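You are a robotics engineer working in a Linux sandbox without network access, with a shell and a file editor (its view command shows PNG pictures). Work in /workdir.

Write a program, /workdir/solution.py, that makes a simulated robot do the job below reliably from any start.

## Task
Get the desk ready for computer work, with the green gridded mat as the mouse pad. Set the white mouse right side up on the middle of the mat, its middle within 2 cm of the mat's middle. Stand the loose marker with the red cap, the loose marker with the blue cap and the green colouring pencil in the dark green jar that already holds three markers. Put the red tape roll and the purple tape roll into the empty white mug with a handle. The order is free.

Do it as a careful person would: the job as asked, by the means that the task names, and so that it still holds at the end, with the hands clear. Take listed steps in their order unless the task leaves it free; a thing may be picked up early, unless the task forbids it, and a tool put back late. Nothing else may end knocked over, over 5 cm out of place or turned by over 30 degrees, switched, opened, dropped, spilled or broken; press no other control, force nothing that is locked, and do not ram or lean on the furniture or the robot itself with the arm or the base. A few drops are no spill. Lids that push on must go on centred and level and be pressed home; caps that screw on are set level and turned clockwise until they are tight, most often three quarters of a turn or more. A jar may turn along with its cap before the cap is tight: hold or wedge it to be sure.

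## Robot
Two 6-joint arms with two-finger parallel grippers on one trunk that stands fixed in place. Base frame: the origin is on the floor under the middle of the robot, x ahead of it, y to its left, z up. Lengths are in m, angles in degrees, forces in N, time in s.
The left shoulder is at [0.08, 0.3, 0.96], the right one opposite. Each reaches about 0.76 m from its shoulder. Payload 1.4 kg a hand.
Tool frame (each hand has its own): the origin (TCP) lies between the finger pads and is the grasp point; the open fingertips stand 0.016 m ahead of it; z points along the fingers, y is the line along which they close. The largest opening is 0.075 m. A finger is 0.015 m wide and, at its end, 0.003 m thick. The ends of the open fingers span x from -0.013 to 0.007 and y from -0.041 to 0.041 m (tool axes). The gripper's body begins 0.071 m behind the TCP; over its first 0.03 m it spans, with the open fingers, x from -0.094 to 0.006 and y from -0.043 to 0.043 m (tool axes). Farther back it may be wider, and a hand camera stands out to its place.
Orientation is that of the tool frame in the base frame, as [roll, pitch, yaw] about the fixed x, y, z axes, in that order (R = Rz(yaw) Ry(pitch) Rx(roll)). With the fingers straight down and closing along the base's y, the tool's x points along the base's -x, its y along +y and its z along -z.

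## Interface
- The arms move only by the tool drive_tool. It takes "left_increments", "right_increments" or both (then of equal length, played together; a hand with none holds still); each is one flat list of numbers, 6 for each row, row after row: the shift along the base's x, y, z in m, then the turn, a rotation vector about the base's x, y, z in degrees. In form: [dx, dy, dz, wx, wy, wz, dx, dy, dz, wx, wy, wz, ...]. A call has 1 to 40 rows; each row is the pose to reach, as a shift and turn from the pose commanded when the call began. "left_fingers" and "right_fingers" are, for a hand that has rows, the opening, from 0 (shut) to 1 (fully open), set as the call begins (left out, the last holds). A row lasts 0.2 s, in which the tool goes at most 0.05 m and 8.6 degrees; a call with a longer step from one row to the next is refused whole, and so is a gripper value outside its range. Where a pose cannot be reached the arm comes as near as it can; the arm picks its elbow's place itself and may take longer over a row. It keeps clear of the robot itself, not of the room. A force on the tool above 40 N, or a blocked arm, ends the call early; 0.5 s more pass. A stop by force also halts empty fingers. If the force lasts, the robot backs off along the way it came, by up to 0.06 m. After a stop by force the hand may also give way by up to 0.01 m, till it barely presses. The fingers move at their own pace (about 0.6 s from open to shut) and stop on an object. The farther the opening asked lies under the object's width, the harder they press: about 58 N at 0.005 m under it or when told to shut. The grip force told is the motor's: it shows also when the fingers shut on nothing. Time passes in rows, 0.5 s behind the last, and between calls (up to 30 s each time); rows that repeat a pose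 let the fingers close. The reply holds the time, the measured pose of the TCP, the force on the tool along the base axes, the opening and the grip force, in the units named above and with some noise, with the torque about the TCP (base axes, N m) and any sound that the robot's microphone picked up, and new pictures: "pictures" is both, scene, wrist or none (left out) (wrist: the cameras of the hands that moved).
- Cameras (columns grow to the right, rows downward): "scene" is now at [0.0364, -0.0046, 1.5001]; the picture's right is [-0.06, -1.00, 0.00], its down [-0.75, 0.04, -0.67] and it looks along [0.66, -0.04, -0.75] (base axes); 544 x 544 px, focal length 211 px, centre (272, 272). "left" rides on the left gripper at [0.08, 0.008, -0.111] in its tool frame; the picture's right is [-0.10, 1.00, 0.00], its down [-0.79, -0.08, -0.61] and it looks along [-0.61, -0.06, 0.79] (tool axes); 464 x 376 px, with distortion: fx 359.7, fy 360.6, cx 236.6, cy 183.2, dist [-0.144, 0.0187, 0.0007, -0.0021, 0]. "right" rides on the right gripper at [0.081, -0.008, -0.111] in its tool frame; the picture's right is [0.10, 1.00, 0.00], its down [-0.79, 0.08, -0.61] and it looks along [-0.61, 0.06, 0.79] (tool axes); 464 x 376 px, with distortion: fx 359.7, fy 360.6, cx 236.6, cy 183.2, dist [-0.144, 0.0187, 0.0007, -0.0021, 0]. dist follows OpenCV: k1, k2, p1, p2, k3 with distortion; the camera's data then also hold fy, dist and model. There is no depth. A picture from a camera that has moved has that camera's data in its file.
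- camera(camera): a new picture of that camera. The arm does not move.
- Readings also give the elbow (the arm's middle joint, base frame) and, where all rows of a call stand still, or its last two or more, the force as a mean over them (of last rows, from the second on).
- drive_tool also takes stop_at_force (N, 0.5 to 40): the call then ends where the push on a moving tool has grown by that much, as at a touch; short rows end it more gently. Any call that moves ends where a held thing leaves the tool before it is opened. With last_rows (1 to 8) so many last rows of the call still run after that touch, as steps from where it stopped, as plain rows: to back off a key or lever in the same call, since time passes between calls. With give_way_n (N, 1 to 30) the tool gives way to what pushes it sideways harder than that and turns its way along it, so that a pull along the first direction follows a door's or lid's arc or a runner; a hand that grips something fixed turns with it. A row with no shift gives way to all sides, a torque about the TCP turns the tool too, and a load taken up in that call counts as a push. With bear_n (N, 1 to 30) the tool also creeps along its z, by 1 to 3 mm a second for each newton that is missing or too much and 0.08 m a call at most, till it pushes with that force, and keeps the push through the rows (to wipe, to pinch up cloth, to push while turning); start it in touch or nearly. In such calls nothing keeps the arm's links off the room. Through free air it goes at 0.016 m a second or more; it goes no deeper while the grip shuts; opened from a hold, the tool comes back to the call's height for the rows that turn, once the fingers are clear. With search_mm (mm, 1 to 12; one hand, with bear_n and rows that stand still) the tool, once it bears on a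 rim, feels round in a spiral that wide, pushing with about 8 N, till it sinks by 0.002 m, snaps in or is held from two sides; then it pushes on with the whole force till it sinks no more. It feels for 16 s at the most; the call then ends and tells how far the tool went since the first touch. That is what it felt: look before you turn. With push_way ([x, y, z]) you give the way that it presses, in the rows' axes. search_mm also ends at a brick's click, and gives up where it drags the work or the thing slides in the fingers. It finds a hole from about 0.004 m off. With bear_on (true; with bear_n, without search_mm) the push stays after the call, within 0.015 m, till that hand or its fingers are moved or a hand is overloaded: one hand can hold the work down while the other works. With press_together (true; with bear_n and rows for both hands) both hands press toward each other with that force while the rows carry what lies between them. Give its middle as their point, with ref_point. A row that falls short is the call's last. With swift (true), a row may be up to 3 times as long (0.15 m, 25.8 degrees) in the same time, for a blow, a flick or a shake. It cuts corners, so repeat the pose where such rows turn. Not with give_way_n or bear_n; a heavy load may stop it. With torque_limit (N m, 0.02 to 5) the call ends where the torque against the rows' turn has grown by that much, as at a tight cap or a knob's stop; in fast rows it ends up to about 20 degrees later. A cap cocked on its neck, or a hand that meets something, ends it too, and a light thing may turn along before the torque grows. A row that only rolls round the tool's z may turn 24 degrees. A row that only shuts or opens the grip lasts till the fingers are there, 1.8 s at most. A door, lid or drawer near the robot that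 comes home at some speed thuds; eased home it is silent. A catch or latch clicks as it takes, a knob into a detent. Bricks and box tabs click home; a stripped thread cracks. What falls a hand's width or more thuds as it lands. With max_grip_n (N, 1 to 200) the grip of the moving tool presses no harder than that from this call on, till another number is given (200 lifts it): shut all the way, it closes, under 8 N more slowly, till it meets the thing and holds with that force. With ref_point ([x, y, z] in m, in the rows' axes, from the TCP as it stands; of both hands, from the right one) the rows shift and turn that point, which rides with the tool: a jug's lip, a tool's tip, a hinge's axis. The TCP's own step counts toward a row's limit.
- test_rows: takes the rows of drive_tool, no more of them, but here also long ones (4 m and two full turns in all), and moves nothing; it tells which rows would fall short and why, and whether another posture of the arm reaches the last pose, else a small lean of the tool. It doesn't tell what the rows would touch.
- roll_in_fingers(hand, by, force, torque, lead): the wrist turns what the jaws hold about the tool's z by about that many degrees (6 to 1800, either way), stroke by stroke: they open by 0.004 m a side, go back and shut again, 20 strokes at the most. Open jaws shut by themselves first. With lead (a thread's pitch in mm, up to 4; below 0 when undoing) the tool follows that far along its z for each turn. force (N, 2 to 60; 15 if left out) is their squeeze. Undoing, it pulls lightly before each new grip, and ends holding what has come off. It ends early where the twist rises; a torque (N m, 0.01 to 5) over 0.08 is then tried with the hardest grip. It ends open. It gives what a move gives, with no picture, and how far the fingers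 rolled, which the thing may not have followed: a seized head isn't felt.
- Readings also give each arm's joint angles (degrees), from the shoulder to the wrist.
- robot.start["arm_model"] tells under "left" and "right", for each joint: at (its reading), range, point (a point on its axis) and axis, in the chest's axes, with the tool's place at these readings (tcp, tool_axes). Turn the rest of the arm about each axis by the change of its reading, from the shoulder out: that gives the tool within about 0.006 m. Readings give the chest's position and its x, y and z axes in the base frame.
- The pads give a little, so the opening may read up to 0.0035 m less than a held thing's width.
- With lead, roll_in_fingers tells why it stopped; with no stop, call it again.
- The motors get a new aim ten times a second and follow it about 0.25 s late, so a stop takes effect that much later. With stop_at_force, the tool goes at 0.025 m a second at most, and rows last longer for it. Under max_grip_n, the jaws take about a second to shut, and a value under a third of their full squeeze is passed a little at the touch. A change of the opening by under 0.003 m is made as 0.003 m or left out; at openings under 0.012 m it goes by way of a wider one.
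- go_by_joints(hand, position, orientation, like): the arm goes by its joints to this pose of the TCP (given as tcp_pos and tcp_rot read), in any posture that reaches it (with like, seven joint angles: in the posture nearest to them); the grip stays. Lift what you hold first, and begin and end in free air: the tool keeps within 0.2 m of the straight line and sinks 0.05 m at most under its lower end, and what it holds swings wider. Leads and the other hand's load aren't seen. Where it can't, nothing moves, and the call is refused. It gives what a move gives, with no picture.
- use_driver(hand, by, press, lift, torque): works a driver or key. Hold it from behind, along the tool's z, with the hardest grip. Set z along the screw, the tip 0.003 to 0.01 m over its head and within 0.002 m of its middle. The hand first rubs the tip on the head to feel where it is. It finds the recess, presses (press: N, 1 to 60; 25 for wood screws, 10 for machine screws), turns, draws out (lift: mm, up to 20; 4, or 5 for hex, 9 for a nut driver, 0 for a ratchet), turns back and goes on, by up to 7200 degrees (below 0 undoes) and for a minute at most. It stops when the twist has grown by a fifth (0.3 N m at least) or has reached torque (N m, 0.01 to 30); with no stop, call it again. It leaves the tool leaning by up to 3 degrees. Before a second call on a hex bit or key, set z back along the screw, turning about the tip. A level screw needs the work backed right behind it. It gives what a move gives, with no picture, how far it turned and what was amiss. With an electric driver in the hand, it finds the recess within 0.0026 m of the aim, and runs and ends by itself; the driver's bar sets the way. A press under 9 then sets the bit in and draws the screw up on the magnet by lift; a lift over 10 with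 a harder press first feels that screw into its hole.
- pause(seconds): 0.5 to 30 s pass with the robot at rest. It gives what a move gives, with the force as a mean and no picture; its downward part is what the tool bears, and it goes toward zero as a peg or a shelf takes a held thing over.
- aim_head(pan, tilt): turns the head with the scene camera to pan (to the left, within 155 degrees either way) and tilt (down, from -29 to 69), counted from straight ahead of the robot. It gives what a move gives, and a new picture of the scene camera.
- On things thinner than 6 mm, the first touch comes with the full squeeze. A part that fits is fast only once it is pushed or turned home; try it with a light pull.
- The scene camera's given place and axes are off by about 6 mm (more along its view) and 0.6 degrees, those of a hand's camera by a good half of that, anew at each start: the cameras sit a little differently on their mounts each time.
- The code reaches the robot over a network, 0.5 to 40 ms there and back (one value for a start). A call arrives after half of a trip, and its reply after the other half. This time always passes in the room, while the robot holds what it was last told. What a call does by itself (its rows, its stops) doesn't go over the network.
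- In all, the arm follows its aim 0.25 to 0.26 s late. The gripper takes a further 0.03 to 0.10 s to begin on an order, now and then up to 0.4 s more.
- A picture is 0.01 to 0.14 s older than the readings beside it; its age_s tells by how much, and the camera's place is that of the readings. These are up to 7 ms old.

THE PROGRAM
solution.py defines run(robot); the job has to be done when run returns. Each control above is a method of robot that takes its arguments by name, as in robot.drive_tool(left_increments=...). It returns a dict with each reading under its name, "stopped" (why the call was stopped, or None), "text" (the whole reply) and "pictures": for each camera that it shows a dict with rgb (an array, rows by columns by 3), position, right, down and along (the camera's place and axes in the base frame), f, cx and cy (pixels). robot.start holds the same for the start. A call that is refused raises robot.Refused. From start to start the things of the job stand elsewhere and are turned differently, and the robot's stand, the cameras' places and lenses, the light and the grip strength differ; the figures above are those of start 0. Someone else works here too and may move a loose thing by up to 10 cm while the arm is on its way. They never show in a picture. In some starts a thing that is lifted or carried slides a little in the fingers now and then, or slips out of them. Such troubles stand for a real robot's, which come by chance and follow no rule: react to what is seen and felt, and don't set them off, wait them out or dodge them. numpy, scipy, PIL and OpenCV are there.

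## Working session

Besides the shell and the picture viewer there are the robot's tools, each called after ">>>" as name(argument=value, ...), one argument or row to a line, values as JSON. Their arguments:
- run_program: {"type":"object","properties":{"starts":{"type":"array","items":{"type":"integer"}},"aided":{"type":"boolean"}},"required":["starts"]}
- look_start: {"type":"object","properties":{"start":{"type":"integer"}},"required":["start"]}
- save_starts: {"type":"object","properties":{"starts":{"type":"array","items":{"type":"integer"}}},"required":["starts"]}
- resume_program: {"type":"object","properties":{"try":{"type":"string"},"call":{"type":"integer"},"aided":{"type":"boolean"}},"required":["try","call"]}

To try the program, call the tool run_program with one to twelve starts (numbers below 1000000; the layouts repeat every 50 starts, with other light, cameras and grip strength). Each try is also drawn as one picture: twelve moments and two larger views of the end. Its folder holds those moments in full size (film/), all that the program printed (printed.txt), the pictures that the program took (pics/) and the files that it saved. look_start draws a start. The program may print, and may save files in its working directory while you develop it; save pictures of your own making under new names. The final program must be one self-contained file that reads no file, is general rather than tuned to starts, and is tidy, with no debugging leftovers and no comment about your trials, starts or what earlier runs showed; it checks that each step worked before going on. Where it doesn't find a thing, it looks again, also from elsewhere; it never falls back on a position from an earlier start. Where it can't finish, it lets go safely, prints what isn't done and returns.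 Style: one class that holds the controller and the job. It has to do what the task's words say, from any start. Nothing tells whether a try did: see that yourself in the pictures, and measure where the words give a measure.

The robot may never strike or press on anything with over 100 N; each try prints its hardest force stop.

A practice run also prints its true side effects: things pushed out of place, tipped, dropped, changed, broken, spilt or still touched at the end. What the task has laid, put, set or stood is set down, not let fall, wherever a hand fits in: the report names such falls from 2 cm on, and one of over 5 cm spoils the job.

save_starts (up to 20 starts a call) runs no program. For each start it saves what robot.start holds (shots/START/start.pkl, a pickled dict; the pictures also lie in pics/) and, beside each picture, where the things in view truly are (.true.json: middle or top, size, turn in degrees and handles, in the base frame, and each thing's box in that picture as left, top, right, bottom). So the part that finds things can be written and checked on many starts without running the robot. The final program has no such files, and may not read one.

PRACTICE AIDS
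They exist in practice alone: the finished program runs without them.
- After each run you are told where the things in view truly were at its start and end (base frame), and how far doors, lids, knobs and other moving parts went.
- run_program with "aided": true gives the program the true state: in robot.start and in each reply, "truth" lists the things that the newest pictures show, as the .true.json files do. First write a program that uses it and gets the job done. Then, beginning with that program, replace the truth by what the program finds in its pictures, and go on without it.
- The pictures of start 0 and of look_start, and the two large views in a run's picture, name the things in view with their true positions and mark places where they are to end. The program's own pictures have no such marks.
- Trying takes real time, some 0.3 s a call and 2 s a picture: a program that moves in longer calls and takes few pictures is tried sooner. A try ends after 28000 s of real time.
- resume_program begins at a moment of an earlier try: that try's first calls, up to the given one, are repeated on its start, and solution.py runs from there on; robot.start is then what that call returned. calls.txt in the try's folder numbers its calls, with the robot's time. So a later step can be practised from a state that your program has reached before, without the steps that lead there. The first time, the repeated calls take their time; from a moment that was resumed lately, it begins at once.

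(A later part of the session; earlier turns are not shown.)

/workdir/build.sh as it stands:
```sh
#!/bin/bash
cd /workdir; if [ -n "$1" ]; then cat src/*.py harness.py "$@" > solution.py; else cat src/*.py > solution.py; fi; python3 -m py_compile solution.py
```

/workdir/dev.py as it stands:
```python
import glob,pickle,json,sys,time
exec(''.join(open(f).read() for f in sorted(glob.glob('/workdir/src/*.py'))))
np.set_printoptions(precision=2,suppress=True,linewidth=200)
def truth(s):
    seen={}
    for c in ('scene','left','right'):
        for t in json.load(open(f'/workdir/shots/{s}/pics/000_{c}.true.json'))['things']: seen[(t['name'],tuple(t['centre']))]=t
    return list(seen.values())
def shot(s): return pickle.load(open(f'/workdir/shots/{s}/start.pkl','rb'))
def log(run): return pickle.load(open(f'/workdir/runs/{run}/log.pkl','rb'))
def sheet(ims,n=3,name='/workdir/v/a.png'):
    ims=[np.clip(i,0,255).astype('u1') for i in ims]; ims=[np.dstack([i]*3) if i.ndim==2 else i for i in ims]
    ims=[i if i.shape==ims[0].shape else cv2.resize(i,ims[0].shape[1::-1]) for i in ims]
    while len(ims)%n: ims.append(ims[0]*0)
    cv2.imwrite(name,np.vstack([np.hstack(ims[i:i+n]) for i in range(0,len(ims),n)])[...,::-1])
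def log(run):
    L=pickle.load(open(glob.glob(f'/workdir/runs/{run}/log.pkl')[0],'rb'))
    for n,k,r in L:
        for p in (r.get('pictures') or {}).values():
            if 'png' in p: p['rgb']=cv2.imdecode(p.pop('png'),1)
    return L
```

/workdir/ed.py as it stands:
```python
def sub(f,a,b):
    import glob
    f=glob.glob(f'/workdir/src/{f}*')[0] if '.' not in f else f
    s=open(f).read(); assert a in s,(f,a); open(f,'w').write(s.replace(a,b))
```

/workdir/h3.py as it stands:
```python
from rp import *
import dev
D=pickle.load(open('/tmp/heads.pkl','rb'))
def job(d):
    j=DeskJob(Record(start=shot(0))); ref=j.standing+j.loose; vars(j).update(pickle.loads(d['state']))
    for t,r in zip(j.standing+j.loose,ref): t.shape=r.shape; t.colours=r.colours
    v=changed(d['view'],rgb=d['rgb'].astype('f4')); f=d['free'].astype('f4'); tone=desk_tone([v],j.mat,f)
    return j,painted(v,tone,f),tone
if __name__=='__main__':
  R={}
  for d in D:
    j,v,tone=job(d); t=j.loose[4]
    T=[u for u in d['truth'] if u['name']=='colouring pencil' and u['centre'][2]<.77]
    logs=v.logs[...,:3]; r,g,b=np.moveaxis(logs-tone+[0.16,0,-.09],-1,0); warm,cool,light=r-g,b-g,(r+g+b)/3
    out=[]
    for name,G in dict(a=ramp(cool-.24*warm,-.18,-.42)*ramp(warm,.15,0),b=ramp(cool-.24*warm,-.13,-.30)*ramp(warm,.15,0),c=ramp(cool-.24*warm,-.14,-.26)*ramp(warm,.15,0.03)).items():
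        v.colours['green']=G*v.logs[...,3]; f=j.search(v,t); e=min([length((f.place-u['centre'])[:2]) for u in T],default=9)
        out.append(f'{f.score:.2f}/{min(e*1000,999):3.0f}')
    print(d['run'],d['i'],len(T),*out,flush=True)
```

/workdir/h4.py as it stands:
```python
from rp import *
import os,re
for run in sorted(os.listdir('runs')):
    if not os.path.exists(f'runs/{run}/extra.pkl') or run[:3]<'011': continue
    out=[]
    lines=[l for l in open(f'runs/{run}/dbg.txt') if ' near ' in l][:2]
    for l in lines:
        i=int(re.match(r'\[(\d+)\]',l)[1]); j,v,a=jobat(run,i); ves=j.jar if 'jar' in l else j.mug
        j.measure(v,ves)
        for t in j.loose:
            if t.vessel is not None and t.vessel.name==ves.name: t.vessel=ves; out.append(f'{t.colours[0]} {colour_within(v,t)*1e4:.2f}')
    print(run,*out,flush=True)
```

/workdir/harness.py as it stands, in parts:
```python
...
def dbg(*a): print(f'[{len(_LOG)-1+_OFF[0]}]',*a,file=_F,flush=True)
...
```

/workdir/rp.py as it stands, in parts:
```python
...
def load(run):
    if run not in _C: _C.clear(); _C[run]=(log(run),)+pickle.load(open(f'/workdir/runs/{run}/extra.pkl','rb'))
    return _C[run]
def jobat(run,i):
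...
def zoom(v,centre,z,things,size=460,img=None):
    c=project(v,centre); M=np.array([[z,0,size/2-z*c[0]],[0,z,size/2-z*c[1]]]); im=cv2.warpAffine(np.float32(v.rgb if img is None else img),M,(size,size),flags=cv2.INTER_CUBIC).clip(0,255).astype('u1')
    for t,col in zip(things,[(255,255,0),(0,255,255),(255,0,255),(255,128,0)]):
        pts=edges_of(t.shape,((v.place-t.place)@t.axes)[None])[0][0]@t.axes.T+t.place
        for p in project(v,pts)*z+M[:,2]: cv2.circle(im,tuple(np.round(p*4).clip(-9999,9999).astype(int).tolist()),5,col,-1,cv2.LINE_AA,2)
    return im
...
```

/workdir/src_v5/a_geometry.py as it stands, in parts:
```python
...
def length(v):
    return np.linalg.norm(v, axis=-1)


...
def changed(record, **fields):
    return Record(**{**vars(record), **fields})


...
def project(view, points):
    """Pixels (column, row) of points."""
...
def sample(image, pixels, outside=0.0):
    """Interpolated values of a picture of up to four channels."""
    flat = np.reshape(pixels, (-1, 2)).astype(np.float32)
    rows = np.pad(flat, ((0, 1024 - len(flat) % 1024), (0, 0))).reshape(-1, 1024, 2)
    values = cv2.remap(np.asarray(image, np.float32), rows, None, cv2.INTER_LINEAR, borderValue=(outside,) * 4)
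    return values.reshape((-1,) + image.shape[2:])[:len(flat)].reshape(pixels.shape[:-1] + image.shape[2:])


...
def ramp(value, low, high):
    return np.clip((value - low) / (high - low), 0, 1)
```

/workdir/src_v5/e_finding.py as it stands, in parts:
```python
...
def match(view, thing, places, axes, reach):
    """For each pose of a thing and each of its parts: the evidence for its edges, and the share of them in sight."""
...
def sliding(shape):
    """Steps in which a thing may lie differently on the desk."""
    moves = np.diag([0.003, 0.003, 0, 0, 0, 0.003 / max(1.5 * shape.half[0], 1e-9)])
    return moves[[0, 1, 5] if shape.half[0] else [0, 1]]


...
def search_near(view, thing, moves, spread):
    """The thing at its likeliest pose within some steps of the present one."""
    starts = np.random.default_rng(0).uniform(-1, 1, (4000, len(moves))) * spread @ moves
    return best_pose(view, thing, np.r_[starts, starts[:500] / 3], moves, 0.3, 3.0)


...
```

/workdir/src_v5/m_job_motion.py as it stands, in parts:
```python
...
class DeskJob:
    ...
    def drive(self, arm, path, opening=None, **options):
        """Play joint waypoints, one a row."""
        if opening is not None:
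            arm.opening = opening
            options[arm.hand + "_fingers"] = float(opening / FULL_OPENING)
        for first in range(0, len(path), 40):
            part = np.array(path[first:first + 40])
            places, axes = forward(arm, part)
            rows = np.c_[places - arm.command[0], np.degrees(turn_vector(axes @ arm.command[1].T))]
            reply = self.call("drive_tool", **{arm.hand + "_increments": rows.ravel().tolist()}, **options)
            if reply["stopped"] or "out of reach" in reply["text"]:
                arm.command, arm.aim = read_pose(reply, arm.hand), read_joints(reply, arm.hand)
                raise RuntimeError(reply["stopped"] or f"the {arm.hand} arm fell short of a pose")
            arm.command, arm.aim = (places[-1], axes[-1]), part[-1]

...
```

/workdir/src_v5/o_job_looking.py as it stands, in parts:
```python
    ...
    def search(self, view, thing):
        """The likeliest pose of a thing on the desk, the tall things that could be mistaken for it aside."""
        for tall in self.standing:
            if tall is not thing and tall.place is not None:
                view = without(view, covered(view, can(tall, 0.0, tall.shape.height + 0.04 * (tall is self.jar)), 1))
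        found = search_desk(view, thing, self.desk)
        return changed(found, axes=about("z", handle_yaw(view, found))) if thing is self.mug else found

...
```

```bash
cd /workdir && cat > h7.py <<'E'
from rp import *
ims=[]
for run,i in (('016_start109',58),('016_start109',69),('016_start159',58)):
    j,v,a=jobat(run,i); t=j.loose[0]
    ims+=[zoom(v,t.place,1.6,[t],320),zoom(v,t.place,1.6,[],320,np.dstack([v.colours['red']*255]*3))]
    c=project(v,t.place+np.array([[.019,0,.0075],[-.019,0,.0075],[0,.019,.0075],[0,-.019,.0075]])); print(sample(v.rgb,c).round(),np.exp(a.tone).round())
sheet(ims[0::2]+ims[1::2],3)
E
python3 h7.py
```

```text
[[218. 168. 173.]
 [219. 172. 176.]
 [ 91.  40.  41.]
 [ 60.  14.  14.]] [166. 147. 138.]
[[196.  81.  83.]
 [246. 190. 195.]
 [113.  40.  40.]
 [ 64.  20.  20.]] [166. 147. 138.]
[[232. 172. 166.]
 [230. 167. 161.]
 [ 76.  22.  18.]
 [ 63.  17.  14.]] [171. 138. 117.]
```

View /workdir/v/a.png

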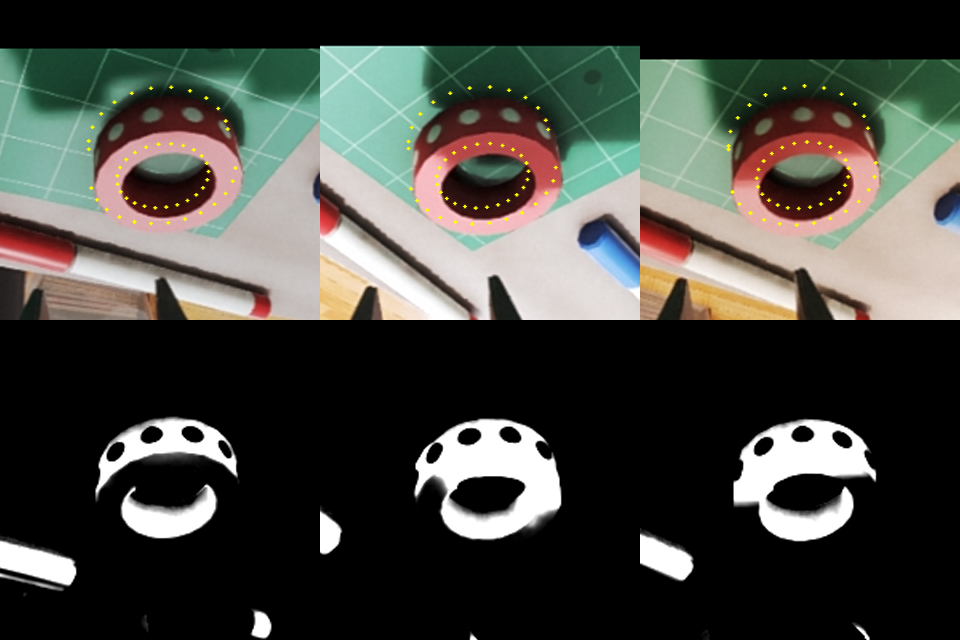

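```bash
cd /workdir && cat > h8.py <<'E'
import re,glob,numpy as np,collections
R=collections.defaultdict(list)
for f in sorted(glob.glob('runs/01[2-9]*/dbg.txt')+glob.glob('runs/02*/dbg.txt')):
    for l in open(f):
        m=re.match(r'\[(\d+)\]\s+near (.*?) ([\d.]+) shift.*err \[(.*)\]',l)
        if m:
            e=np.hypot(*[int(x) for x in m[4].split()[:2]])
            R[m[2].strip()].append((float(m[3]),round(e),f.split('/')[1].replace('_start',':'),int(m[1])))
for k,v in R.items():
    g=sorted(x for x in v if x[1]<12); b=sorted((x for x in v if x[1]>=12),reverse=True)
    print(k,len(g),'pct',np.percentile([x[0] for x in g],[5,25,50]).round(2),'err95',np.percentile([x[1] for x in g],95),'\n   low',g[:4],'\n   bad',b[:3])
E
python3 h8.py
```

```text
rk green jar 186 pct [0.5  0.58 0.66] err95 6.75 
   low [(0.41, 4, '016:159', 220), (0.45, 4, '013:64', 209), (0.47, 1, '016:159', 282), (0.47, 5, '015:79', 50)] 
   bad []
white mug 113 pct [0.69 0.82 0.91] err95 4.3999999999999915 
   low [(0.62, 7, '012:9', 97), (0.66, 2, '014:69', 53), (0.67, 2, '016:126', 71), (0.69, 2, '016:159', 74)] 
   bad [(0.27, 35, '016:118', 53)]
ed tape roll 79 pct [0.46 0.79 0.93] err95 8.0 
   low [(0.38, 8, '016:109', 58), (0.39, 6, '016:159', 58), (0.41, 9, '016:109', 64), (0.45, 8, '015:80', 69)] 
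   bad [(0.29, 35, '013:60', 57), (0.27, 37, '012:53', 57), (0.25, 36, '015:50', 57)]
le tape roll 112 pct [0.59 0.78 0.92] err95 7.0 
   low [(0.44, 7, '013:64', 117), (0.45, 6, '016:126', 126), (0.47, 5, '014:69', 123), (0.47, 8, '015:80', 125)] 
   bad [(0.29, 19, '013:64', 85), (0.02, 95, '013:58', 107), (0.02, 88, '015:84', 109)]
the red cap 81 pct [0.59 0.7  0.86] err95 6.0 
   low [(0.56, 5, '014:64', 141), (0.57, 5, '015:79', 154), (0.59, 2, '015:83', 147), (0.59, 4, '013:64', 146)] 
   bad [(0.16, 15, '013:65', 144)]
the blue cap 84 pct [0.54 0.65 0.76] err95 7.0 
   low [(0.5, 5, '015:79', 189), (0.52, 4, '013:64', 177), (0.52, 6, '014:64', 174), (0.53, 5, '015:84', 186)] 
   bad []
green pencil 84 pct [0.71 0.82 0.89] err95 9.0 
   low [(0.58, 5, '015:78', 204), (0.68, 2, '016:109', 221), (0.69, 2, '016:109', 219), (0.69, 4, '015:84', 217)] 
   bad [(0.99, 13, '012:23', 219), (0.08, 321, '016:131', 261), (0.02, 42, '016:159', 225)]
white mouse 76 pct [0.84 0.94 1.1 ] err95 5.0 
   low [(0.78, 1, '014:77', 263), (0.79, 1, '015:78', 222), (0.79, 4, '012:9', 286), (0.83, 1, '015:79', 258)] 
   bad [(0.16, 59, '014:77', 259)]
```

```bash
cd /workdir && python3 - <<'E'
from ed import sub
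sub('e_','''    colours = dict(
        red=ramp(warm, 0.3, 0.55) * ramp(cool, -0.4, -0.25) * ramp(cool, 0.3, 0.18) * ramp(r, -1.6, -1.1),
''','''    glinting_red = ramp(warm + cool, 0.17, 0.25) * ramp(warm, 0.15, 0.21) * ramp(cool, 0.14, 0.08) * ramp(light, 0.0, 0.15)
    colours = dict(
        red=np.maximum(ramp(warm, 0.3, 0.55) * ramp(cool, -0.4, -0.25) * ramp(cool, 0.3, 0.18) * ramp(r, -1.6, -1.1),
                       glinting_red),
''')
E
cat > h9.py <<'E'
from rp import *
import re,os
# red roll close views, old score in log against new; and red area in views of the empty vessels
for run in ['016_start109','016_start159','015_start80','013_start60','014_start64','016_start126']:
    out=[]
    for l in open(f'runs/{run}/dbg.txt'):
        m=re.match(r'\[(\d+)\]\s+near (ed tape roll|the red cap) ([\d.]+) shift',l)
        if not m: continue
        i=int(m[1]); j,v,a=jobat(run,i); t=j.loose[0 if 'roll' in m[2] else 2]
        if t.place is None: continue
        f=search_near(v,t,sliding(t.shape),6 if t.shape.half[0] else 18); T=[u['centre'] for u in load(run)[0][i][2]['truth'] if u['name'] in('washi tape roll','paint marker')]
        out.append(f"{m[2][-4:]} {m[3]}->{f.score:.2f} e{min(length((f.place-c)[:2]) for c in T)*1000:.0f}")
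    print(run,*out,flush=True)
E
python3 h9.py; cat > h10.py <<'E'
from h3 import *
R=[]
for d in D:
    j,v,tone=job(d); row=[]
    for t,nm in ((j.loose[0],'washi tape roll'),(j.loose[2],'paint marker')):
        f=j.search(v,t); e=min([length((f.place-u['centre'])[:2]) for u in d['truth'] if u['name']==nm and u['centre'][2]<.77],default=9)
        row+=[f.score,e]
    R.append(row)
R=np.array(R)
for k in (0,2): print('true',np.sort(R[R[:,k+1]<.012,k])[:5],'false',np.sort(R[R[:,k+1]>=.012,k])[-5:])
E
python3 h10.py; python3 h4.py | awk '{print $3,$9}' | sort | uniq -c
```

```text
016_start109 roll 0.38->0.77 e6 roll 0.41->0.77 e6 roll 0.68->0.93 e7
016_start159 roll 0.39->0.78 e5 roll 0.46->0.72 e5
015_start80 roll 1.16->1.05 e3
013_start60 roll 0.29->0.30 e32 roll 1.18->1.04 e1
014_start64 roll 1.20->1.01 e2
016_start126 roll 0.97->0.81 e0
true [0.02 0.99 1.03 1.09 1.1 ] false [0.41 0.42 0.42 0.42 0.88]
true [1.2  1.21 1.22 1.22 1.23] false [0.44 0.45 0.61 0.63 0.7 ]
     37 0.00 0.00Traceback (most recent call last):
  File "/workdir/h4.py", line 9, in <module>
    j.measure(v,ves)
    ~~~~~~~~~^^^^^^^
  File "<string>", line 1372, in measure
RuntimeError: the white mug is not where it was seen
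```

```bash
cd /workdir && cat > h10.py <<'E'
from h3 import *
def old(v,tone):
    r,g,b=np.moveaxis(v.logs[...,:3]-tone+[0.16,0,-.09],-1,0); warm,cool=r-g,b-g
    return changed(v,colours={**v.colours,'red':v.logs[...,3]*ramp(warm, 0.3, 0.55) * ramp(cool, -0.4, -0.25) * ramp(cool, 0.3, 0.18) * ramp(r, -1.6, -1.1)})
for d in D:
    j,v,tone=job(d)
    for t,nm in ((j.loose[0],'washi tape roll'),(j.loose[2],'paint marker')):
        f=j.search(v,t); e=min([length((f.place-u['centre'])[:2]) for u in d['truth'] if u['name']==nm and u['centre'][2]<.77],default=9)
        if (e>=.012 and f.score>.5) or (e<.012 and f.score<.9): print(d['run'],d['i'],t.name,round(f.score,2),round(j.search(old(v,tone),t).score,2),f.place,round(e,3))
for run,i in (('015_start80',57),('014_start64',57),('016_start126',57)):
    L,V,S=load(run); i=min(k for k in V if k>=56 and L[k][0]=='drive_tool'); j,v,a=jobat(run,i); t=j.loose[0]
    print(run,[round(search_near(w,t,sliding(t.shape),18).score,2) for w in (v,old(v,a.tone))], (v.colours['red']-old(v,a.tone).colours['red']).mean())
E
python3 h10.py
```

```text
010_start76 559 red tape roll 0.88 0.79 [0.51 0.02 0.76] 0.056
010_start76 559 marker with the red cap 0.7 0.7 [0.56 0.01 0.76] 9
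010_start9 311 marker with the red cap 0.63 0.63 [0.28 0.28 0.76] 0.054
012_start56 260 red tape roll 0.02 0.02 [ 0.57 -0.11  0.76] 0.011
013_start58 30 marker with the red cap 0.61 0.61 [0.53 0.02 0.76] 0.18
015_start80 [np.float64(1.05), np.float64(1.05)] 0.00010425455859282436
014_start64 [np.float64(1.01), np.float64(1.01)] 3.566643453328147e-05
016_start126 [np.float64(0.81), np.float64(0.81)] 3.71940173410038e-05
```

```bash
cd /workdir && ./build.sh empty.py && cp -r src src_v6
```

```text
(no output)
```

>>> run_program(
  starts=[209,101,103,105,106,108,110,112,115,116,121,132],
  aided=true,
)

```text
start 209: the program ran to its end; ended at 714 s after 291 calls; force stops 0; side effects: none; picture: runs/017_start209/film.png
truly, at the start (base frame, m): wireless mouse middle [0.174, 0.528, 0.766], turned -40.0 degrees; craft mat middle [0.276, 0.332, 0.751], turned 135.0 degrees; paint marker middle [0.264, 0.17, 0.756], turned 129.0 degrees; marker jar middle [0.32, 0.513, 0.8], turned 54.0 degrees; paint marker middle [0.394, 0.145, 0.756], turned 137.0 degrees; colouring pencil middle [0.424, 0.167, 0.753], turned 129.0 degrees; washi tape roll middle [0.297, 0.226, 0.759], turned 135.0 degrees; blank mug middle [0.454, 0.268, 0.797], turned 135.0 degrees; washi tape roll middle [0.264, 0.637, 0.757], turned 75.0 degrees; keyboard delete key middle [0.07, 0.544, 0.763], slid to -0.0 (shut 0.0, open 0.002); paint marker middle [0.304, 0.514, 0.824], turned 54.0 degrees; keyboard enter key middle [0.033, 0.514, 0.763], slid to -0.0 (shut 0.0, open 0.002); keyboard zero key middle [0.028, 0.586, 0.763], slid to -0.0 (shut 0.0, open 0.002); keyboard p key middle [0.017, 0.564, 0.763], slid to -0.0 (shut 0.0, open 0.002); paint marker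 middle [0.33, 0.526, 0.824], turned 54.0 degrees; paint marker middle [0.327, 0.498, 0.824], turned 54.0 degrees
truly, at the end (base frame, m): wireless mouse middle [0.174, 0.528, 0.766], turned -40.0 degrees; craft mat middle [0.276, 0.332, 0.751], turned 135.0 degrees; paint marker middle [0.339, 0.499, 0.823], turned -153.0 degrees; marker jar middle [0.32, 0.513, 0.8], turned 54.0 degrees; paint marker middle [0.32, 0.504, 0.824], turned -43.0 degrees; colouring pencil middle [0.424, 0.167, 0.753], turned 129.0 degrees; blank mug middle [0.454, 0.266, 0.797], turned 134.0 degrees; washi tape roll middle [0.472, 0.251, 0.778], turned -39.0 degrees; keyboard space key middle [-0.117, 0.598, 0.763], slid to -0.0 (shut 0.0, open 0.002); wireless keyboard middle [-0.062, 0.61, 0.755], turned -45.0 degrees; sticky note block middle [-0.021, 0.891, 0.98], turned 57.0 degrees; word block sign middle [-0.308, 1.057, 0.815], turned 37.0 degrees; paint marker middle [-0.086, 0.955, 0.824], turned 45.0 degrees; paint marker middle [-0.106, 0.974, 0.824], turned 45.0 degrees; keyboard eight key middle [-0.01, 0.623, 0.763], slid to -0.0 (shut 0.0, open 0.002); mint desk organiser middle [-0.021, 0.891, 0.859], turned 45.0 degrees
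truly, parts that move: keyboard delete key slides from 0 (shut) to 2 (open) mm: -0 at the start, -0 to -0 on the way, -0 at the end; keyboard enter key slides from 0 (shut) to 2 (open) mm: -0 at the start, -0 to -0 on the way, -0 at the end; keyboard zero key slides from 0 (shut) to 2 (open) mm: -0 at the start, -0 to -0 on the way, -0 at the end; keyboard p key slides from 0 (shut) to 2 (open) mm: -0 at the start, -0 to -0 on the way, -0 at the end; printer ink door turns from 0 (shut) to 70 (open) degrees: 0 at the start, 0 to 0 on the way, 0 at the end; printer copy key slides from 0 (shut) to 2 (open) mm: -0 at the start, -0 to -0 on the way, -0 at the end; keyboard z key slides from 0 (shut) to 2 (open) mm: -0 at the start, -0 to -0 on the way, -0 at the end; keyboard a key slides from 0 (shut) to 2 (open) mm: -0 at the start, -0 to -0 on the way, -0 at the end
Trouble: stopped in row 9 (left hand): the held thing left the tool; the commanded pose is now the measured one.
Trouble: the dark green jar is not where it was seen.
Trouble: the dark green jar is not where it was seen.
Trouble: the dark green jar is not where it was seen.
Trouble: the dark green jar is not where it was seen.
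Trouble: the dark green jar is not where it was seen.
Trouble: there is no way to take hold of the white mouse.
Trouble: there is no way to take hold of the white mouse.
Trouble: there is no way to take hold of the white mouse.
Trouble: the dark green jar is not where it was seen.
Trouble: the dark green jar is not where it was seen.
Trouble: the dark green jar is not where it was seen.
Trouble: the dark green jar is not where it was seen.
Trouble: the dark green jar is not where it was seen.
Trouble: the dark green jar is not where it was seen.
Trouble: there is no way to take hold of the white mouse.
Trouble: there is no way to take hold of the white mouse.
Trouble: there is no way to take hold of the white mouse.
Not done: marker with the blue cap, green pencil, white mouse.

start 101: the program ran to its end; ended at 482 s after 260 calls; force stops 0; side effects: none; picture: runs/017_start101/film.png
truly, at the start (base frame, m): wireless mouse middle [0.529, 0.225, 0.766], turned -85.0 degrees; craft mat middle [0.519, 0.05, 0.751], turned -180.0 degrees; paint marker middle [0.432, -0.129, 0.756], turned -102.0 degrees; marker jar middle [0.705, 0.113, 0.8], turned -124.0 degrees; paint marker middle [0.48, -0.18, 0.756], turned 90.0 degrees; colouring pencil middle [0.53, -0.179, 0.753], turned 90.0 degrees; washi tape roll middle [0.609, -0.01, 0.759], turned 180.0 degrees; blank mug middle [0.61, -0.131, 0.797], turned 90.0 degrees; washi tape roll middle [0.634, 0.235, 0.757], turned 169.0 degrees; printer copy key middle [0.395, -0.355, 0.868], slid to -0.0 (shut 0.0, open 0.002); printer ink door middle [0.37, -0.36, 0.795], turned to 0.0 degrees (shut 0.0, open 70.0); keyboard enter key middle [0.487, 0.34, 0.763], slid to -0.0 (shut 0.0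, open 0.002); keyboard l key middle [0.487, 0.405, 0.763], slid to -0.0 (shut 0.0, open 0.002); keyboard delete key middle [0.534, 0.335, 0.763], slid to -0.0 (shut 0.0, open 0.002); keyboard p key middle [0.51, 0.386, 0.763], slid to -0.0 (shut 0.0, open 0.002); keyboard k key middle [0.487, 0.431, 0.763], slid to -0.0 (shut 0.0, open 0.002)
truly, at the end (base frame, m): wireless mouse middle [0.517, 0.05, 0.768], turned -90.0 degrees; craft mat middle [0.519, 0.05, 0.751], turned -180.0 degrees; paint marker middle [0.714, 0.117, 0.819], turned -124.0 degrees; marker jar middle [0.705, 0.113, 0.8], turned -124.0 degrees; paint marker middle [0.693, 0.106, 0.824], turned -87.0 degrees; colouring pencil middle [0.684, 0.101, 0.833], turned -147.0 degrees; blank mug middle [0.611, -0.132, 0.797], turned 90.0 degrees; washi tape roll middle [0.621, -0.148, 0.778], turned -28.0 degrees; printer copy key middle [0.395, -0.355, 0.868], slid to -0.0 (shut 0.0, open 0.002); printer test page key middle [0.435, -0.355, 0.868], slid to -0.0 (shut 0.0, open 0.002); printer ink door middle [0.37, -0.36, 0.795], turned to 0.0 degrees (shut 0.0, open 70.0); printer lid middle [0.481, -0.558, 0.875], turned to -0.0 degrees (shut 0.0, open 85.0); keyboard space key middle [0.44, 0.505, 0.763], slid to -0.0 (shut 0.0, open 0.002); printer middle [0.522, -0.525, 0.835], turned -90.0 degrees; keyboard v key middle [0.463, 0.529, 0.763], slid to -0.0 (shut 0.0, open 0.002); keyboard b key middle [0.463, 0.503, 0.763], slid to -0.0 (shut 0.0, open 0.002)
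truly, parts that move: printer copy key slides from 0 (shut) to 2 (open) mm: -0 at the start, -0 to -0 on the way, -0 at the end; printer ink door turns from 0 (shut) to 70 (open) degrees: 0 at the start, 0 to 0 on the way, 0 at the end; keyboard enter key slides from 0 (shut) to 2 (open) mm: -0 at the start, -0 to -0 on the way, -0 at the end; keyboard l key slides from 0 (shut) to 2 (open) mm: -0 at the start, -0 to -0 on the way, -0 at the end; keyboard delete key slides from 0 (shut) to 2 (open) mm: -0 at the start, -0 to -0 on the way, -0 at the end; keyboard p key slides from 0 (shut) to 2 (open) mm: -0 at the start, -0 to -0 on the way, -0 at the end; keyboard k key slides from 0 (shut) to 2 (open) mm: -0 at the start, -0 to -0 on the way, -0 at the end; printer lid turns from 0 (shut) to 85 (open) degrees: -0 at the start, -0 to -0 on the way, -0 at the end
Trouble: the purple tape roll is not properly in the hand.
The desk is ready.

start 103: the program ran to its end; ended at 405 s after 223 calls; force stops 0; side effects: none; picture: runs/017_start103/film.png
truly, at the start (base frame, m): wireless mouse middle [0.412, 0.202, 0.766], turned -85.0 degrees; craft mat middle [0.413, 0.048, 0.751], turned -6.0 degrees; paint marker middle [0.31, -0.153, 0.756], turned -111.0 degrees; marker jar middle [0.626, 0.088, 0.8], turned -55.0 degrees; paint marker middle [0.38, -0.18, 0.756], turned 90.0 degrees; colouring pencil middle [0.43, -0.179, 0.753], turned 90.0 degrees; washi tape roll middle [0.33, 0.117, 0.759], turned -6.0 degrees; blank mug middle [0.51, -0.131, 0.797], turned 90.0 degrees; washi tape roll middle [0.521, 0.198, 0.757], turned 152.0 degrees; printer test page key middle [0.336, -0.355, 0.868], slid to -0.0 (shut 0.0, open 0.002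); printer copy key middle [0.296, -0.355, 0.868], slid to -0.0 (shut 0.0, open 0.002); keyboard enter key middle [0.387, 0.34, 0.763], slid to -0.0 (shut 0.0, open 0.002); keyboard delete key middle [0.434, 0.335, 0.763], slid to -0.0 (shut 0.0, open 0.002); keyboard p key middle [0.411, 0.387, 0.763], slid to -0.0 (shut 0.0, open 0.002); keyboard zero key middle [0.434, 0.395, 0.763], slid to -0.0 (shut 0.0, open 0.002); keyboard l key middle [0.387, 0.405, 0.763], slid to -0.0 (shut 0.0, open 0.002)
truly, at the end (base frame, m): wireless mouse middle [0.411, 0.049, 0.768], turned -92.0 degrees; craft mat middle [0.413, 0.048, 0.751], turned -6.0 degrees; marker jar middle [0.626, 0.088, 0.8], turned -56.0 degrees; colouring pencil middle [0.607, 0.08, 0.833], turned -119.0 degrees; blank mug middle [0.511, -0.132, 0.797], turned 90.0 degrees; washi tape roll middle [0.508, -0.148, 0.778], turned 70.0 degrees; printer copy key middle [0.296, -0.355, 0.868], slid to -0.0 (shut 0.0, open 0.002); printer lid middle [0.382, -0.558, 0.875], turned to -0.0 degrees (shut 0.0, open 85.0); printer test page key middle [0.336, -0.355, 0.868], slid to -0.0 (shut 0.0, open 0.002); printer middle [0.422, -0.525, 0.835], turned -90.0 degrees; printer ink door middle [0.271, -0.36, 0.795], turned to 0.0 degrees (shut 0.0, open 70.0); keyboard space key middle [0.34, 0.505, 0.763], slid to -0.0 (shut 0.0, open 0.002); keyboard b key middle [0.364, 0.503, 0.763], slid to -0.0 (shut 0.0, open 0.002); keyboard v key middle [0.364, 0.53, 0.763], slid to -0.0 (shut 0.0, open 0.002); keyboard n key middle [0.364, 0.477, 0.763], slid to -0.0 (shut 0.0, open 0.002); keyboard c key middle [0.363, 0.556, 0.763], slid to -0.0 (shut 0.0, open 0.002)
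truly, parts that move: printer test page key slides from 0 (shut) to 2 (open) mm: -0 at the start, -0 to -0 on the way, -0 at the end; printer copy key slides from 0 (shut) to 2 (open) mm: -0 at the start, -0 to -0 on the way, -0 at the end; keyboard enter key slides from 0 (shut) to 2 (open) mm: -0 at the start, -0 to -0 on the way, -0 at the end; keyboard delete key slides from 0 (shut) to 2 (open) mm: -0 at the start, -0 to -0 on the way, -0 at the end; keyboard p key slides from 0 (shut) to 2 (open) mm: -0 at the start, -0 to -0 on the way, -0 at the end; keyboard zero key slides from 0 (shut) to 2 (open) mm: -0 at the start, -0 to -0 on the way, -0 at the end; keyboard l key slides from 0 (shut) to 2 (open) mm: -0 at the start, -0 to -0 on the way, -0 at the end; printer ink door turns from 0 (shut) to 70 (open) degrees: 0 at the start, 0 to 0 on the way, 0 at the end
The desk is ready.

start 105: the program ran to its end; ended at 563 s after 314 calls; force stops 0; side effects: none; picture: runs/017_start105/film.png
truly, at the start (base frame, m): wireless mouse middle [0.415, 0.276, 0.766], turned -85.0 degrees; craft mat middle [0.48, 0.09, 0.751], turned 90.0 degrees; paint marker middle [0.368, -0.087, 0.756], turned -93.0 degrees; marker jar middle [0.679, 0.233, 0.8], turned 9.0 degrees; paint marker middle [0.43, -0.13, 0.756], turned 90.0 degrees; colouring pencil middle [0.48, -0.129, 0.753], turned 90.0 degrees; washi tape roll middle [0.42, 0.0, 0.759], turned 90.0 degrees; blank mug middle [0.56, -0.081, 0.797], turned 90.0 degrees; washi tape roll middle [0.541, 0.28, 0.757], turned -170.0 degrees; printer test page key middle [0.385, -0.305, 0.868], slid to -0.0 (shut 0.0, open 0.002); printer copy key middle [0.345, -0.305, 0.868], slid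 to -0.0 (shut 0.0, open 0.002); printer ink door middle [0.32, -0.31, 0.795], turned to 0.0 degrees (shut 0.0, open 70.0); keyboard enter key middle [0.437, 0.39, 0.763], slid to -0.0 (shut 0.0, open 0.002); keyboard delete key middle [0.484, 0.385, 0.763], slid to -0.0 (shut 0.0, open 0.002); keyboard p key middle [0.46, 0.436, 0.763], slid to -0.0 (shut 0.0, open 0.002); keyboard l key middle [0.437, 0.455, 0.763], slid to -0.0 (shut 0.0, open 0.002)
truly, at the end (base frame, m): wireless mouse middle [0.478, 0.091, 0.768], turned -90.0 degrees; craft mat middle [0.48, 0.09, 0.751], turned 90.0 degrees; marker jar middle [0.679, 0.233, 0.8], turned 9.0 degrees; paint marker middle [0.677, 0.252, 0.821], turned -147.0 degrees; colouring pencil middle [0.654, 0.221, 0.833], turned 22.0 degrees; blank mug middle [0.56, -0.081, 0.797], turned 88.0 degrees; printer lid middle [0.431, -0.508, 0.875], turned to -0.0 degrees (shut 0.0, open 85.0); printer copy key middle [0.345, -0.305, 0.868], slid to -0.0 (shut 0.0, open 0.002); printer test page key middle [0.385, -0.305, 0.868], slid to -0.0 (shut 0.0, open 0.002); printer middle [0.472, -0.475, 0.835], turned -90.0 degrees; printer ink door middle [0.32, -0.31, 0.795], turned to 0.0 degrees (shut 0.0, open 70.0); keyboard space key middle [0.39, 0.555, 0.763], slid to -0.0 (shut 0.0, open 0.002); keyboard v key middle [0.413, 0.579, 0.763], slid to -0.0 (shut 0.0, open 0.002); keyboard b key middle [0.413, 0.553, 0.763], slid to -0.0 (shut 0.0, open 0.002); keyboard c key middle [0.413, 0.606, 0.763], slid to -0.0 (shut 0.0, open 0.002); keyboard n key middle [0.413, 0.526, 0.763], slid to -0.0 (shut 0.0, open 0.002)
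truly, parts that move: printer test page key slides from 0 (shut) to 2 (open) mm: -0 at the start, -0 to -0 on the way, -0 at the end; printer copy key slides from 0 (shut) to 2 (open) mm: -0 at the start, -0 to -0 on the way, -0 at the end; printer ink door turns from 0 (shut) to 70 (open) degrees: 0 at the start, 0 to 0 on the way, 0 at the end; keyboard enter key slides from 0 (shut) to 2 (open) mm: -0 at the start, -0 to -0 on the way, -0 at the end; keyboard delete key slides from 0 (shut) to 2 (open) mm: -0 at the start, -0 to -0 on the way, -0 at the end; keyboard p key slides from 0 (shut) to 2 (open) mm: -0 at the start, -0 to -0 on the way, -0 at the end; keyboard l key slides from 0 (shut) to 2 (open) mm: -0 at the start, -0 to -0 on the way, -0 at the end; printer lid turns from 0 (shut) to 85 (open) degrees: -0 at the start, -0 to -0 on the way, -0 at the end
The desk is ready.

start 106: the program ran to its end; ended at 464 s after 255 calls; force stops 0; side effects: none; picture: runs/017_start106/film.png
truly, at the start (base frame, m): wireless mouse middle [0.411, 0.286, 0.766], turned -85.0 degrees; craft mat middle [0.48, 0.09, 0.751], turned 90.0 degrees; paint marker middle [0.369, -0.049, 0.756], turned -85.0 degrees; marker jar middle [0.651, 0.141, 0.8], turned 165.0 degrees; paint marker middle [0.441, -0.148, 0.756], turned -97.0 degrees; colouring pencil middle [0.48, -0.129, 0.753], turned 90.0 degrees; washi tape roll middle [0.42, 0.0, 0.759], turned 90.0 degrees; blank mug middle [0.56, -0.081, 0.797], turned 90.0 degrees; washi tape roll middle [0.546, 0.259, 0.757], turned 114.0 degrees; printer test page key middle [0.385, -0.305, 0.868], slid to -0.0 (shut 0.0, open 0.002); printer copy key middle [0.345, -0.305, 0.868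], slid to -0.0 (shut 0.0, open 0.002); printer ink door middle [0.32, -0.31, 0.795], turned to 0.0 degrees (shut 0.0, open 70.0); keyboard enter key middle [0.437, 0.39, 0.763], slid to -0.0 (shut 0.0, open 0.002); keyboard delete key middle [0.484, 0.385, 0.763], slid to -0.0 (shut 0.0, open 0.002); keyboard p key middle [0.46, 0.436, 0.763], slid to -0.0 (shut 0.0, open 0.002); keyboard l key middle [0.437, 0.455, 0.763], slid to -0.0 (shut 0.0, open 0.002)
truly, at the end (base frame, m): wireless mouse middle [0.48, 0.09, 0.768], turned -88.0 degrees; craft mat middle [0.48, 0.09, 0.751], turned 90.0 degrees; marker jar middle [0.651, 0.141, 0.8], turned 165.0 degrees; colouring pencil middle [0.651, 0.141, 0.831], turned 36.0 degrees; blank mug middle [0.56, -0.082, 0.797], turned 94.0 degrees; printer lid middle [0.431, -0.508, 0.875], turned to -0.0 degrees (shut 0.0, open 85.0); printer copy key middle [0.345, -0.305, 0.868], slid to -0.0 (shut 0.0, open 0.002); printer test page key middle [0.385, -0.305, 0.868], slid to -0.0 (shut 0.0, open 0.002); printer middle [0.472, -0.475, 0.835], turned -90.0 degrees; printer ink door middle [0.32, -0.31, 0.795], turned to 0.0 degrees (shut 0.0, open 70.0); keyboard space key middle [0.39, 0.555, 0.763], slid to -0.0 (shut 0.0, open 0.002); keyboard c key middle [0.413, 0.606, 0.763], slid to -0.0 (shut 0.0, open 0.002); keyboard v key middle [0.413, 0.579, 0.763], slid to -0.0 (shut 0.0, open 0.002); keyboard x key middle [0.413, 0.632, 0.763], slid to -0.0 (shut 0.0, open 0.002); keyboard b key middle [0.413, 0.553, 0.763], slid to -0.0 (shut 0.0, open 0.002); keyboard z key middle [0.413, 0.659, 0.763], slid to -0.0 (shut 0.0, open 0.002)
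truly, parts that move: printer test page key slides from 0 (shut) to 2 (open) mm: -0 at the start, -0 to -0 on the way, -0 at the end; printer copy key slides from 0 (shut) to 2 (open) mm: -0 at the start, -0 to -0 on the way, -0 at the end; printer ink door turns from 0 (shut) to 70 (open) degrees: 0 at the start, 0 to 0 on the way, 0 at the end; keyboard enter key slides from 0 (shut) to 2 (open) mm: -0 at the start, -0 to -0 on the way, -0 at the end; keyboard delete key slides from 0 (shut) to 2 (open) mm: -0 at the start, -0 to -0 on the way, -0 at the end; keyboard p key slides from 0 (shut) to 2 (open) mm: -0 at the start, -0 to -0 on the way, -0 at the end; keyboard l key slides from 0 (shut) to 2 (open) mm: -0 at the start, -0 to -0 on the way, -0 at the end; printer lid turns from 0 (shut) to 85 (open) degrees: -0 at the start, -0 to -0 on the way, -0 at the end
The desk is ready.

start 108: the program ran to its end; ended at 479 s after 256 calls; force stops 0; side effects: none; picture: runs/017_start108/film.png
truly, at the start (base frame, m): wireless mouse middle [0.448, 0.287, 0.766], turned -85.0 degrees; craft mat middle [0.452, 0.12, 0.751], turned -176.0 degrees; paint marker middle [0.363, -0.165, 0.756], turned -101.0 degrees; marker jar middle [0.648, 0.148, 0.8], turned 161.0 degrees; paint marker middle [0.43, -0.13, 0.756], turned 90.0 degrees; colouring pencil middle [0.465, -0.095, 0.753], turned 86.0 degrees; washi tape roll middle [0.545, 0.066, 0.759], turned -176.0 degrees; blank mug middle [0.56, -0.081, 0.797], turned 90.0 degrees; washi tape roll middle [0.648, 0.317, 0.757], turned 64.0 degrees; printer test page key middle [0.385, -0.305, 0.868], slid to -0.0 (shut 0.0, open 0.002); printer copy key middle [0.345, -0.305,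 0.868], slid to -0.0 (shut 0.0, open 0.002); printer ink door middle [0.32, -0.31, 0.795], turned to 0.0 degrees (shut 0.0, open 70.0); keyboard enter key middle [0.437, 0.39, 0.763], slid to -0.0 (shut 0.0, open 0.002); keyboard delete key middle [0.484, 0.385, 0.763], slid to -0.0 (shut 0.0, open 0.002); keyboard p key middle [0.46, 0.436, 0.763], slid to -0.0 (shut 0.0, open 0.002); keyboard l key middle [0.437, 0.455, 0.763], slid to -0.0 (shut 0.0, open 0.002)
truly, at the end (base frame, m): wireless mouse middle [0.445, 0.122, 0.768], turned -87.0 degrees; craft mat middle [0.452, 0.12, 0.751], turned -176.0 degrees; paint marker middle [0.654, 0.167, 0.824], turned -108.0 degrees; marker jar middle [0.648, 0.148, 0.8], turned 161.0 degrees; paint marker middle [0.652, 0.152, 0.824], turned 45.0 degrees; colouring pencil middle [0.633, 0.136, 0.833], turned -57.0 degrees; blank mug middle [0.561, -0.082, 0.797], turned 90.0 degrees; washi tape roll middle [0.561, -0.103, 0.778], turned 40.0 degrees; printer lid middle [0.431, -0.508, 0.875], turned to -0.0 degrees (shut 0.0, open 85.0); printer copy key middle [0.345, -0.305, 0.868], slid to -0.0 (shut 0.0, open 0.002); printer test page key middle [0.385, -0.305, 0.868], slid to -0.0 (shut 0.0, open 0.002); printer middle [0.472, -0.475, 0.835], turned -90.0 degrees; printer ink door middle [0.32, -0.31, 0.795], turned to 0.0 degrees (shut 0.0, open 70.0); keyboard space key middle [0.39, 0.555, 0.763], slid to -0.0 (shut 0.0, open 0.002); keyboard x key middle [0.413, 0.632, 0.763], slid to -0.0 (shut 0.0, open 0.002); keyboard c key middle [0.413, 0.606, 0.763], slid to -0.0 (shut 0.0, open 0.002)
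truly, parts that move: printer test page key slides from 0 (shut) to 2 (open) mm: -0 at the start, -0 to -0 on the way, -0 at the end; printer copy key slides from 0 (shut) to 2 (open) mm: -0 at the start, -0 to -0 on the way, -0 at the end; printer ink door turns from 0 (shut) to 70 (open) degrees: 0 at the start, 0 to 0 on the way, 0 at the end; keyboard enter key slides from 0 (shut) to 2 (open) mm: -0 at the start, -0 to -0 on the way, -0 at the end; keyboard delete key slides from 0 (shut) to 2 (open) mm: -0 at the start, -0 to -0 on the way, -0 at the end; keyboard p key slides from 0 (shut) to 2 (open) mm: -0 at the start, -0 to -0 on the way, -0 at the end; keyboard l key slides from 0 (shut) to 2 (open) mm: -0 at the start, -0 to -0 on the way, -0 at the end; printer lid turns from 0 (shut) to 85 (open) degrees: -0 at the start, -0 to -0 on the way, -0 at the end
The desk is ready.

start 110: the program ran to its end; ended at 474 s after 268 calls; force stops 0; side effects: none; picture: runs/017_start110/film.png
truly, at the start (base frame, m): wireless mouse middle [0.483, 0.217, 0.766], turned -85.0 degrees; craft mat middle [0.48, 0.04, 0.751], turned 90.0 degrees; paint marker middle [0.361, -0.179, 0.756], turned 85.0 degrees; marker jar middle [0.627, 0.094, 0.8], turned -97.0 degrees; paint marker middle [0.428, -0.184, 0.756], turned -71.0 degrees; colouring pencil middle [0.48, -0.179, 0.753], turned 90.0 degrees; washi tape roll middle [0.42, -0.05, 0.759], turned 90.0 degrees; blank mug middle [0.56, -0.176, 0.797], turned -91.0 degrees; washi tape roll middle [0.593, 0.255, 0.757], turned -41.0 degrees; printer copy key middle [0.345, -0.355, 0.868], slid to -0.0 (shut 0.0, open 0.002); printer test page key middle [0.385, -0.355, 0.868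], slid to -0.0 (shut 0.0, open 0.002); printer ink door middle [0.32, -0.36, 0.795], turned to 0.0 degrees (shut 0.0, open 70.0); keyboard enter key middle [0.437, 0.34, 0.763], slid to -0.0 (shut 0.0, open 0.002); keyboard delete key middle [0.484, 0.335, 0.763], slid to -0.0 (shut 0.0, open 0.002); keyboard p key middle [0.46, 0.386, 0.763], slid to -0.0 (shut 0.0, open 0.002); keyboard l key middle [0.437, 0.405, 0.763], slid to -0.0 (shut 0.0, open 0.002)
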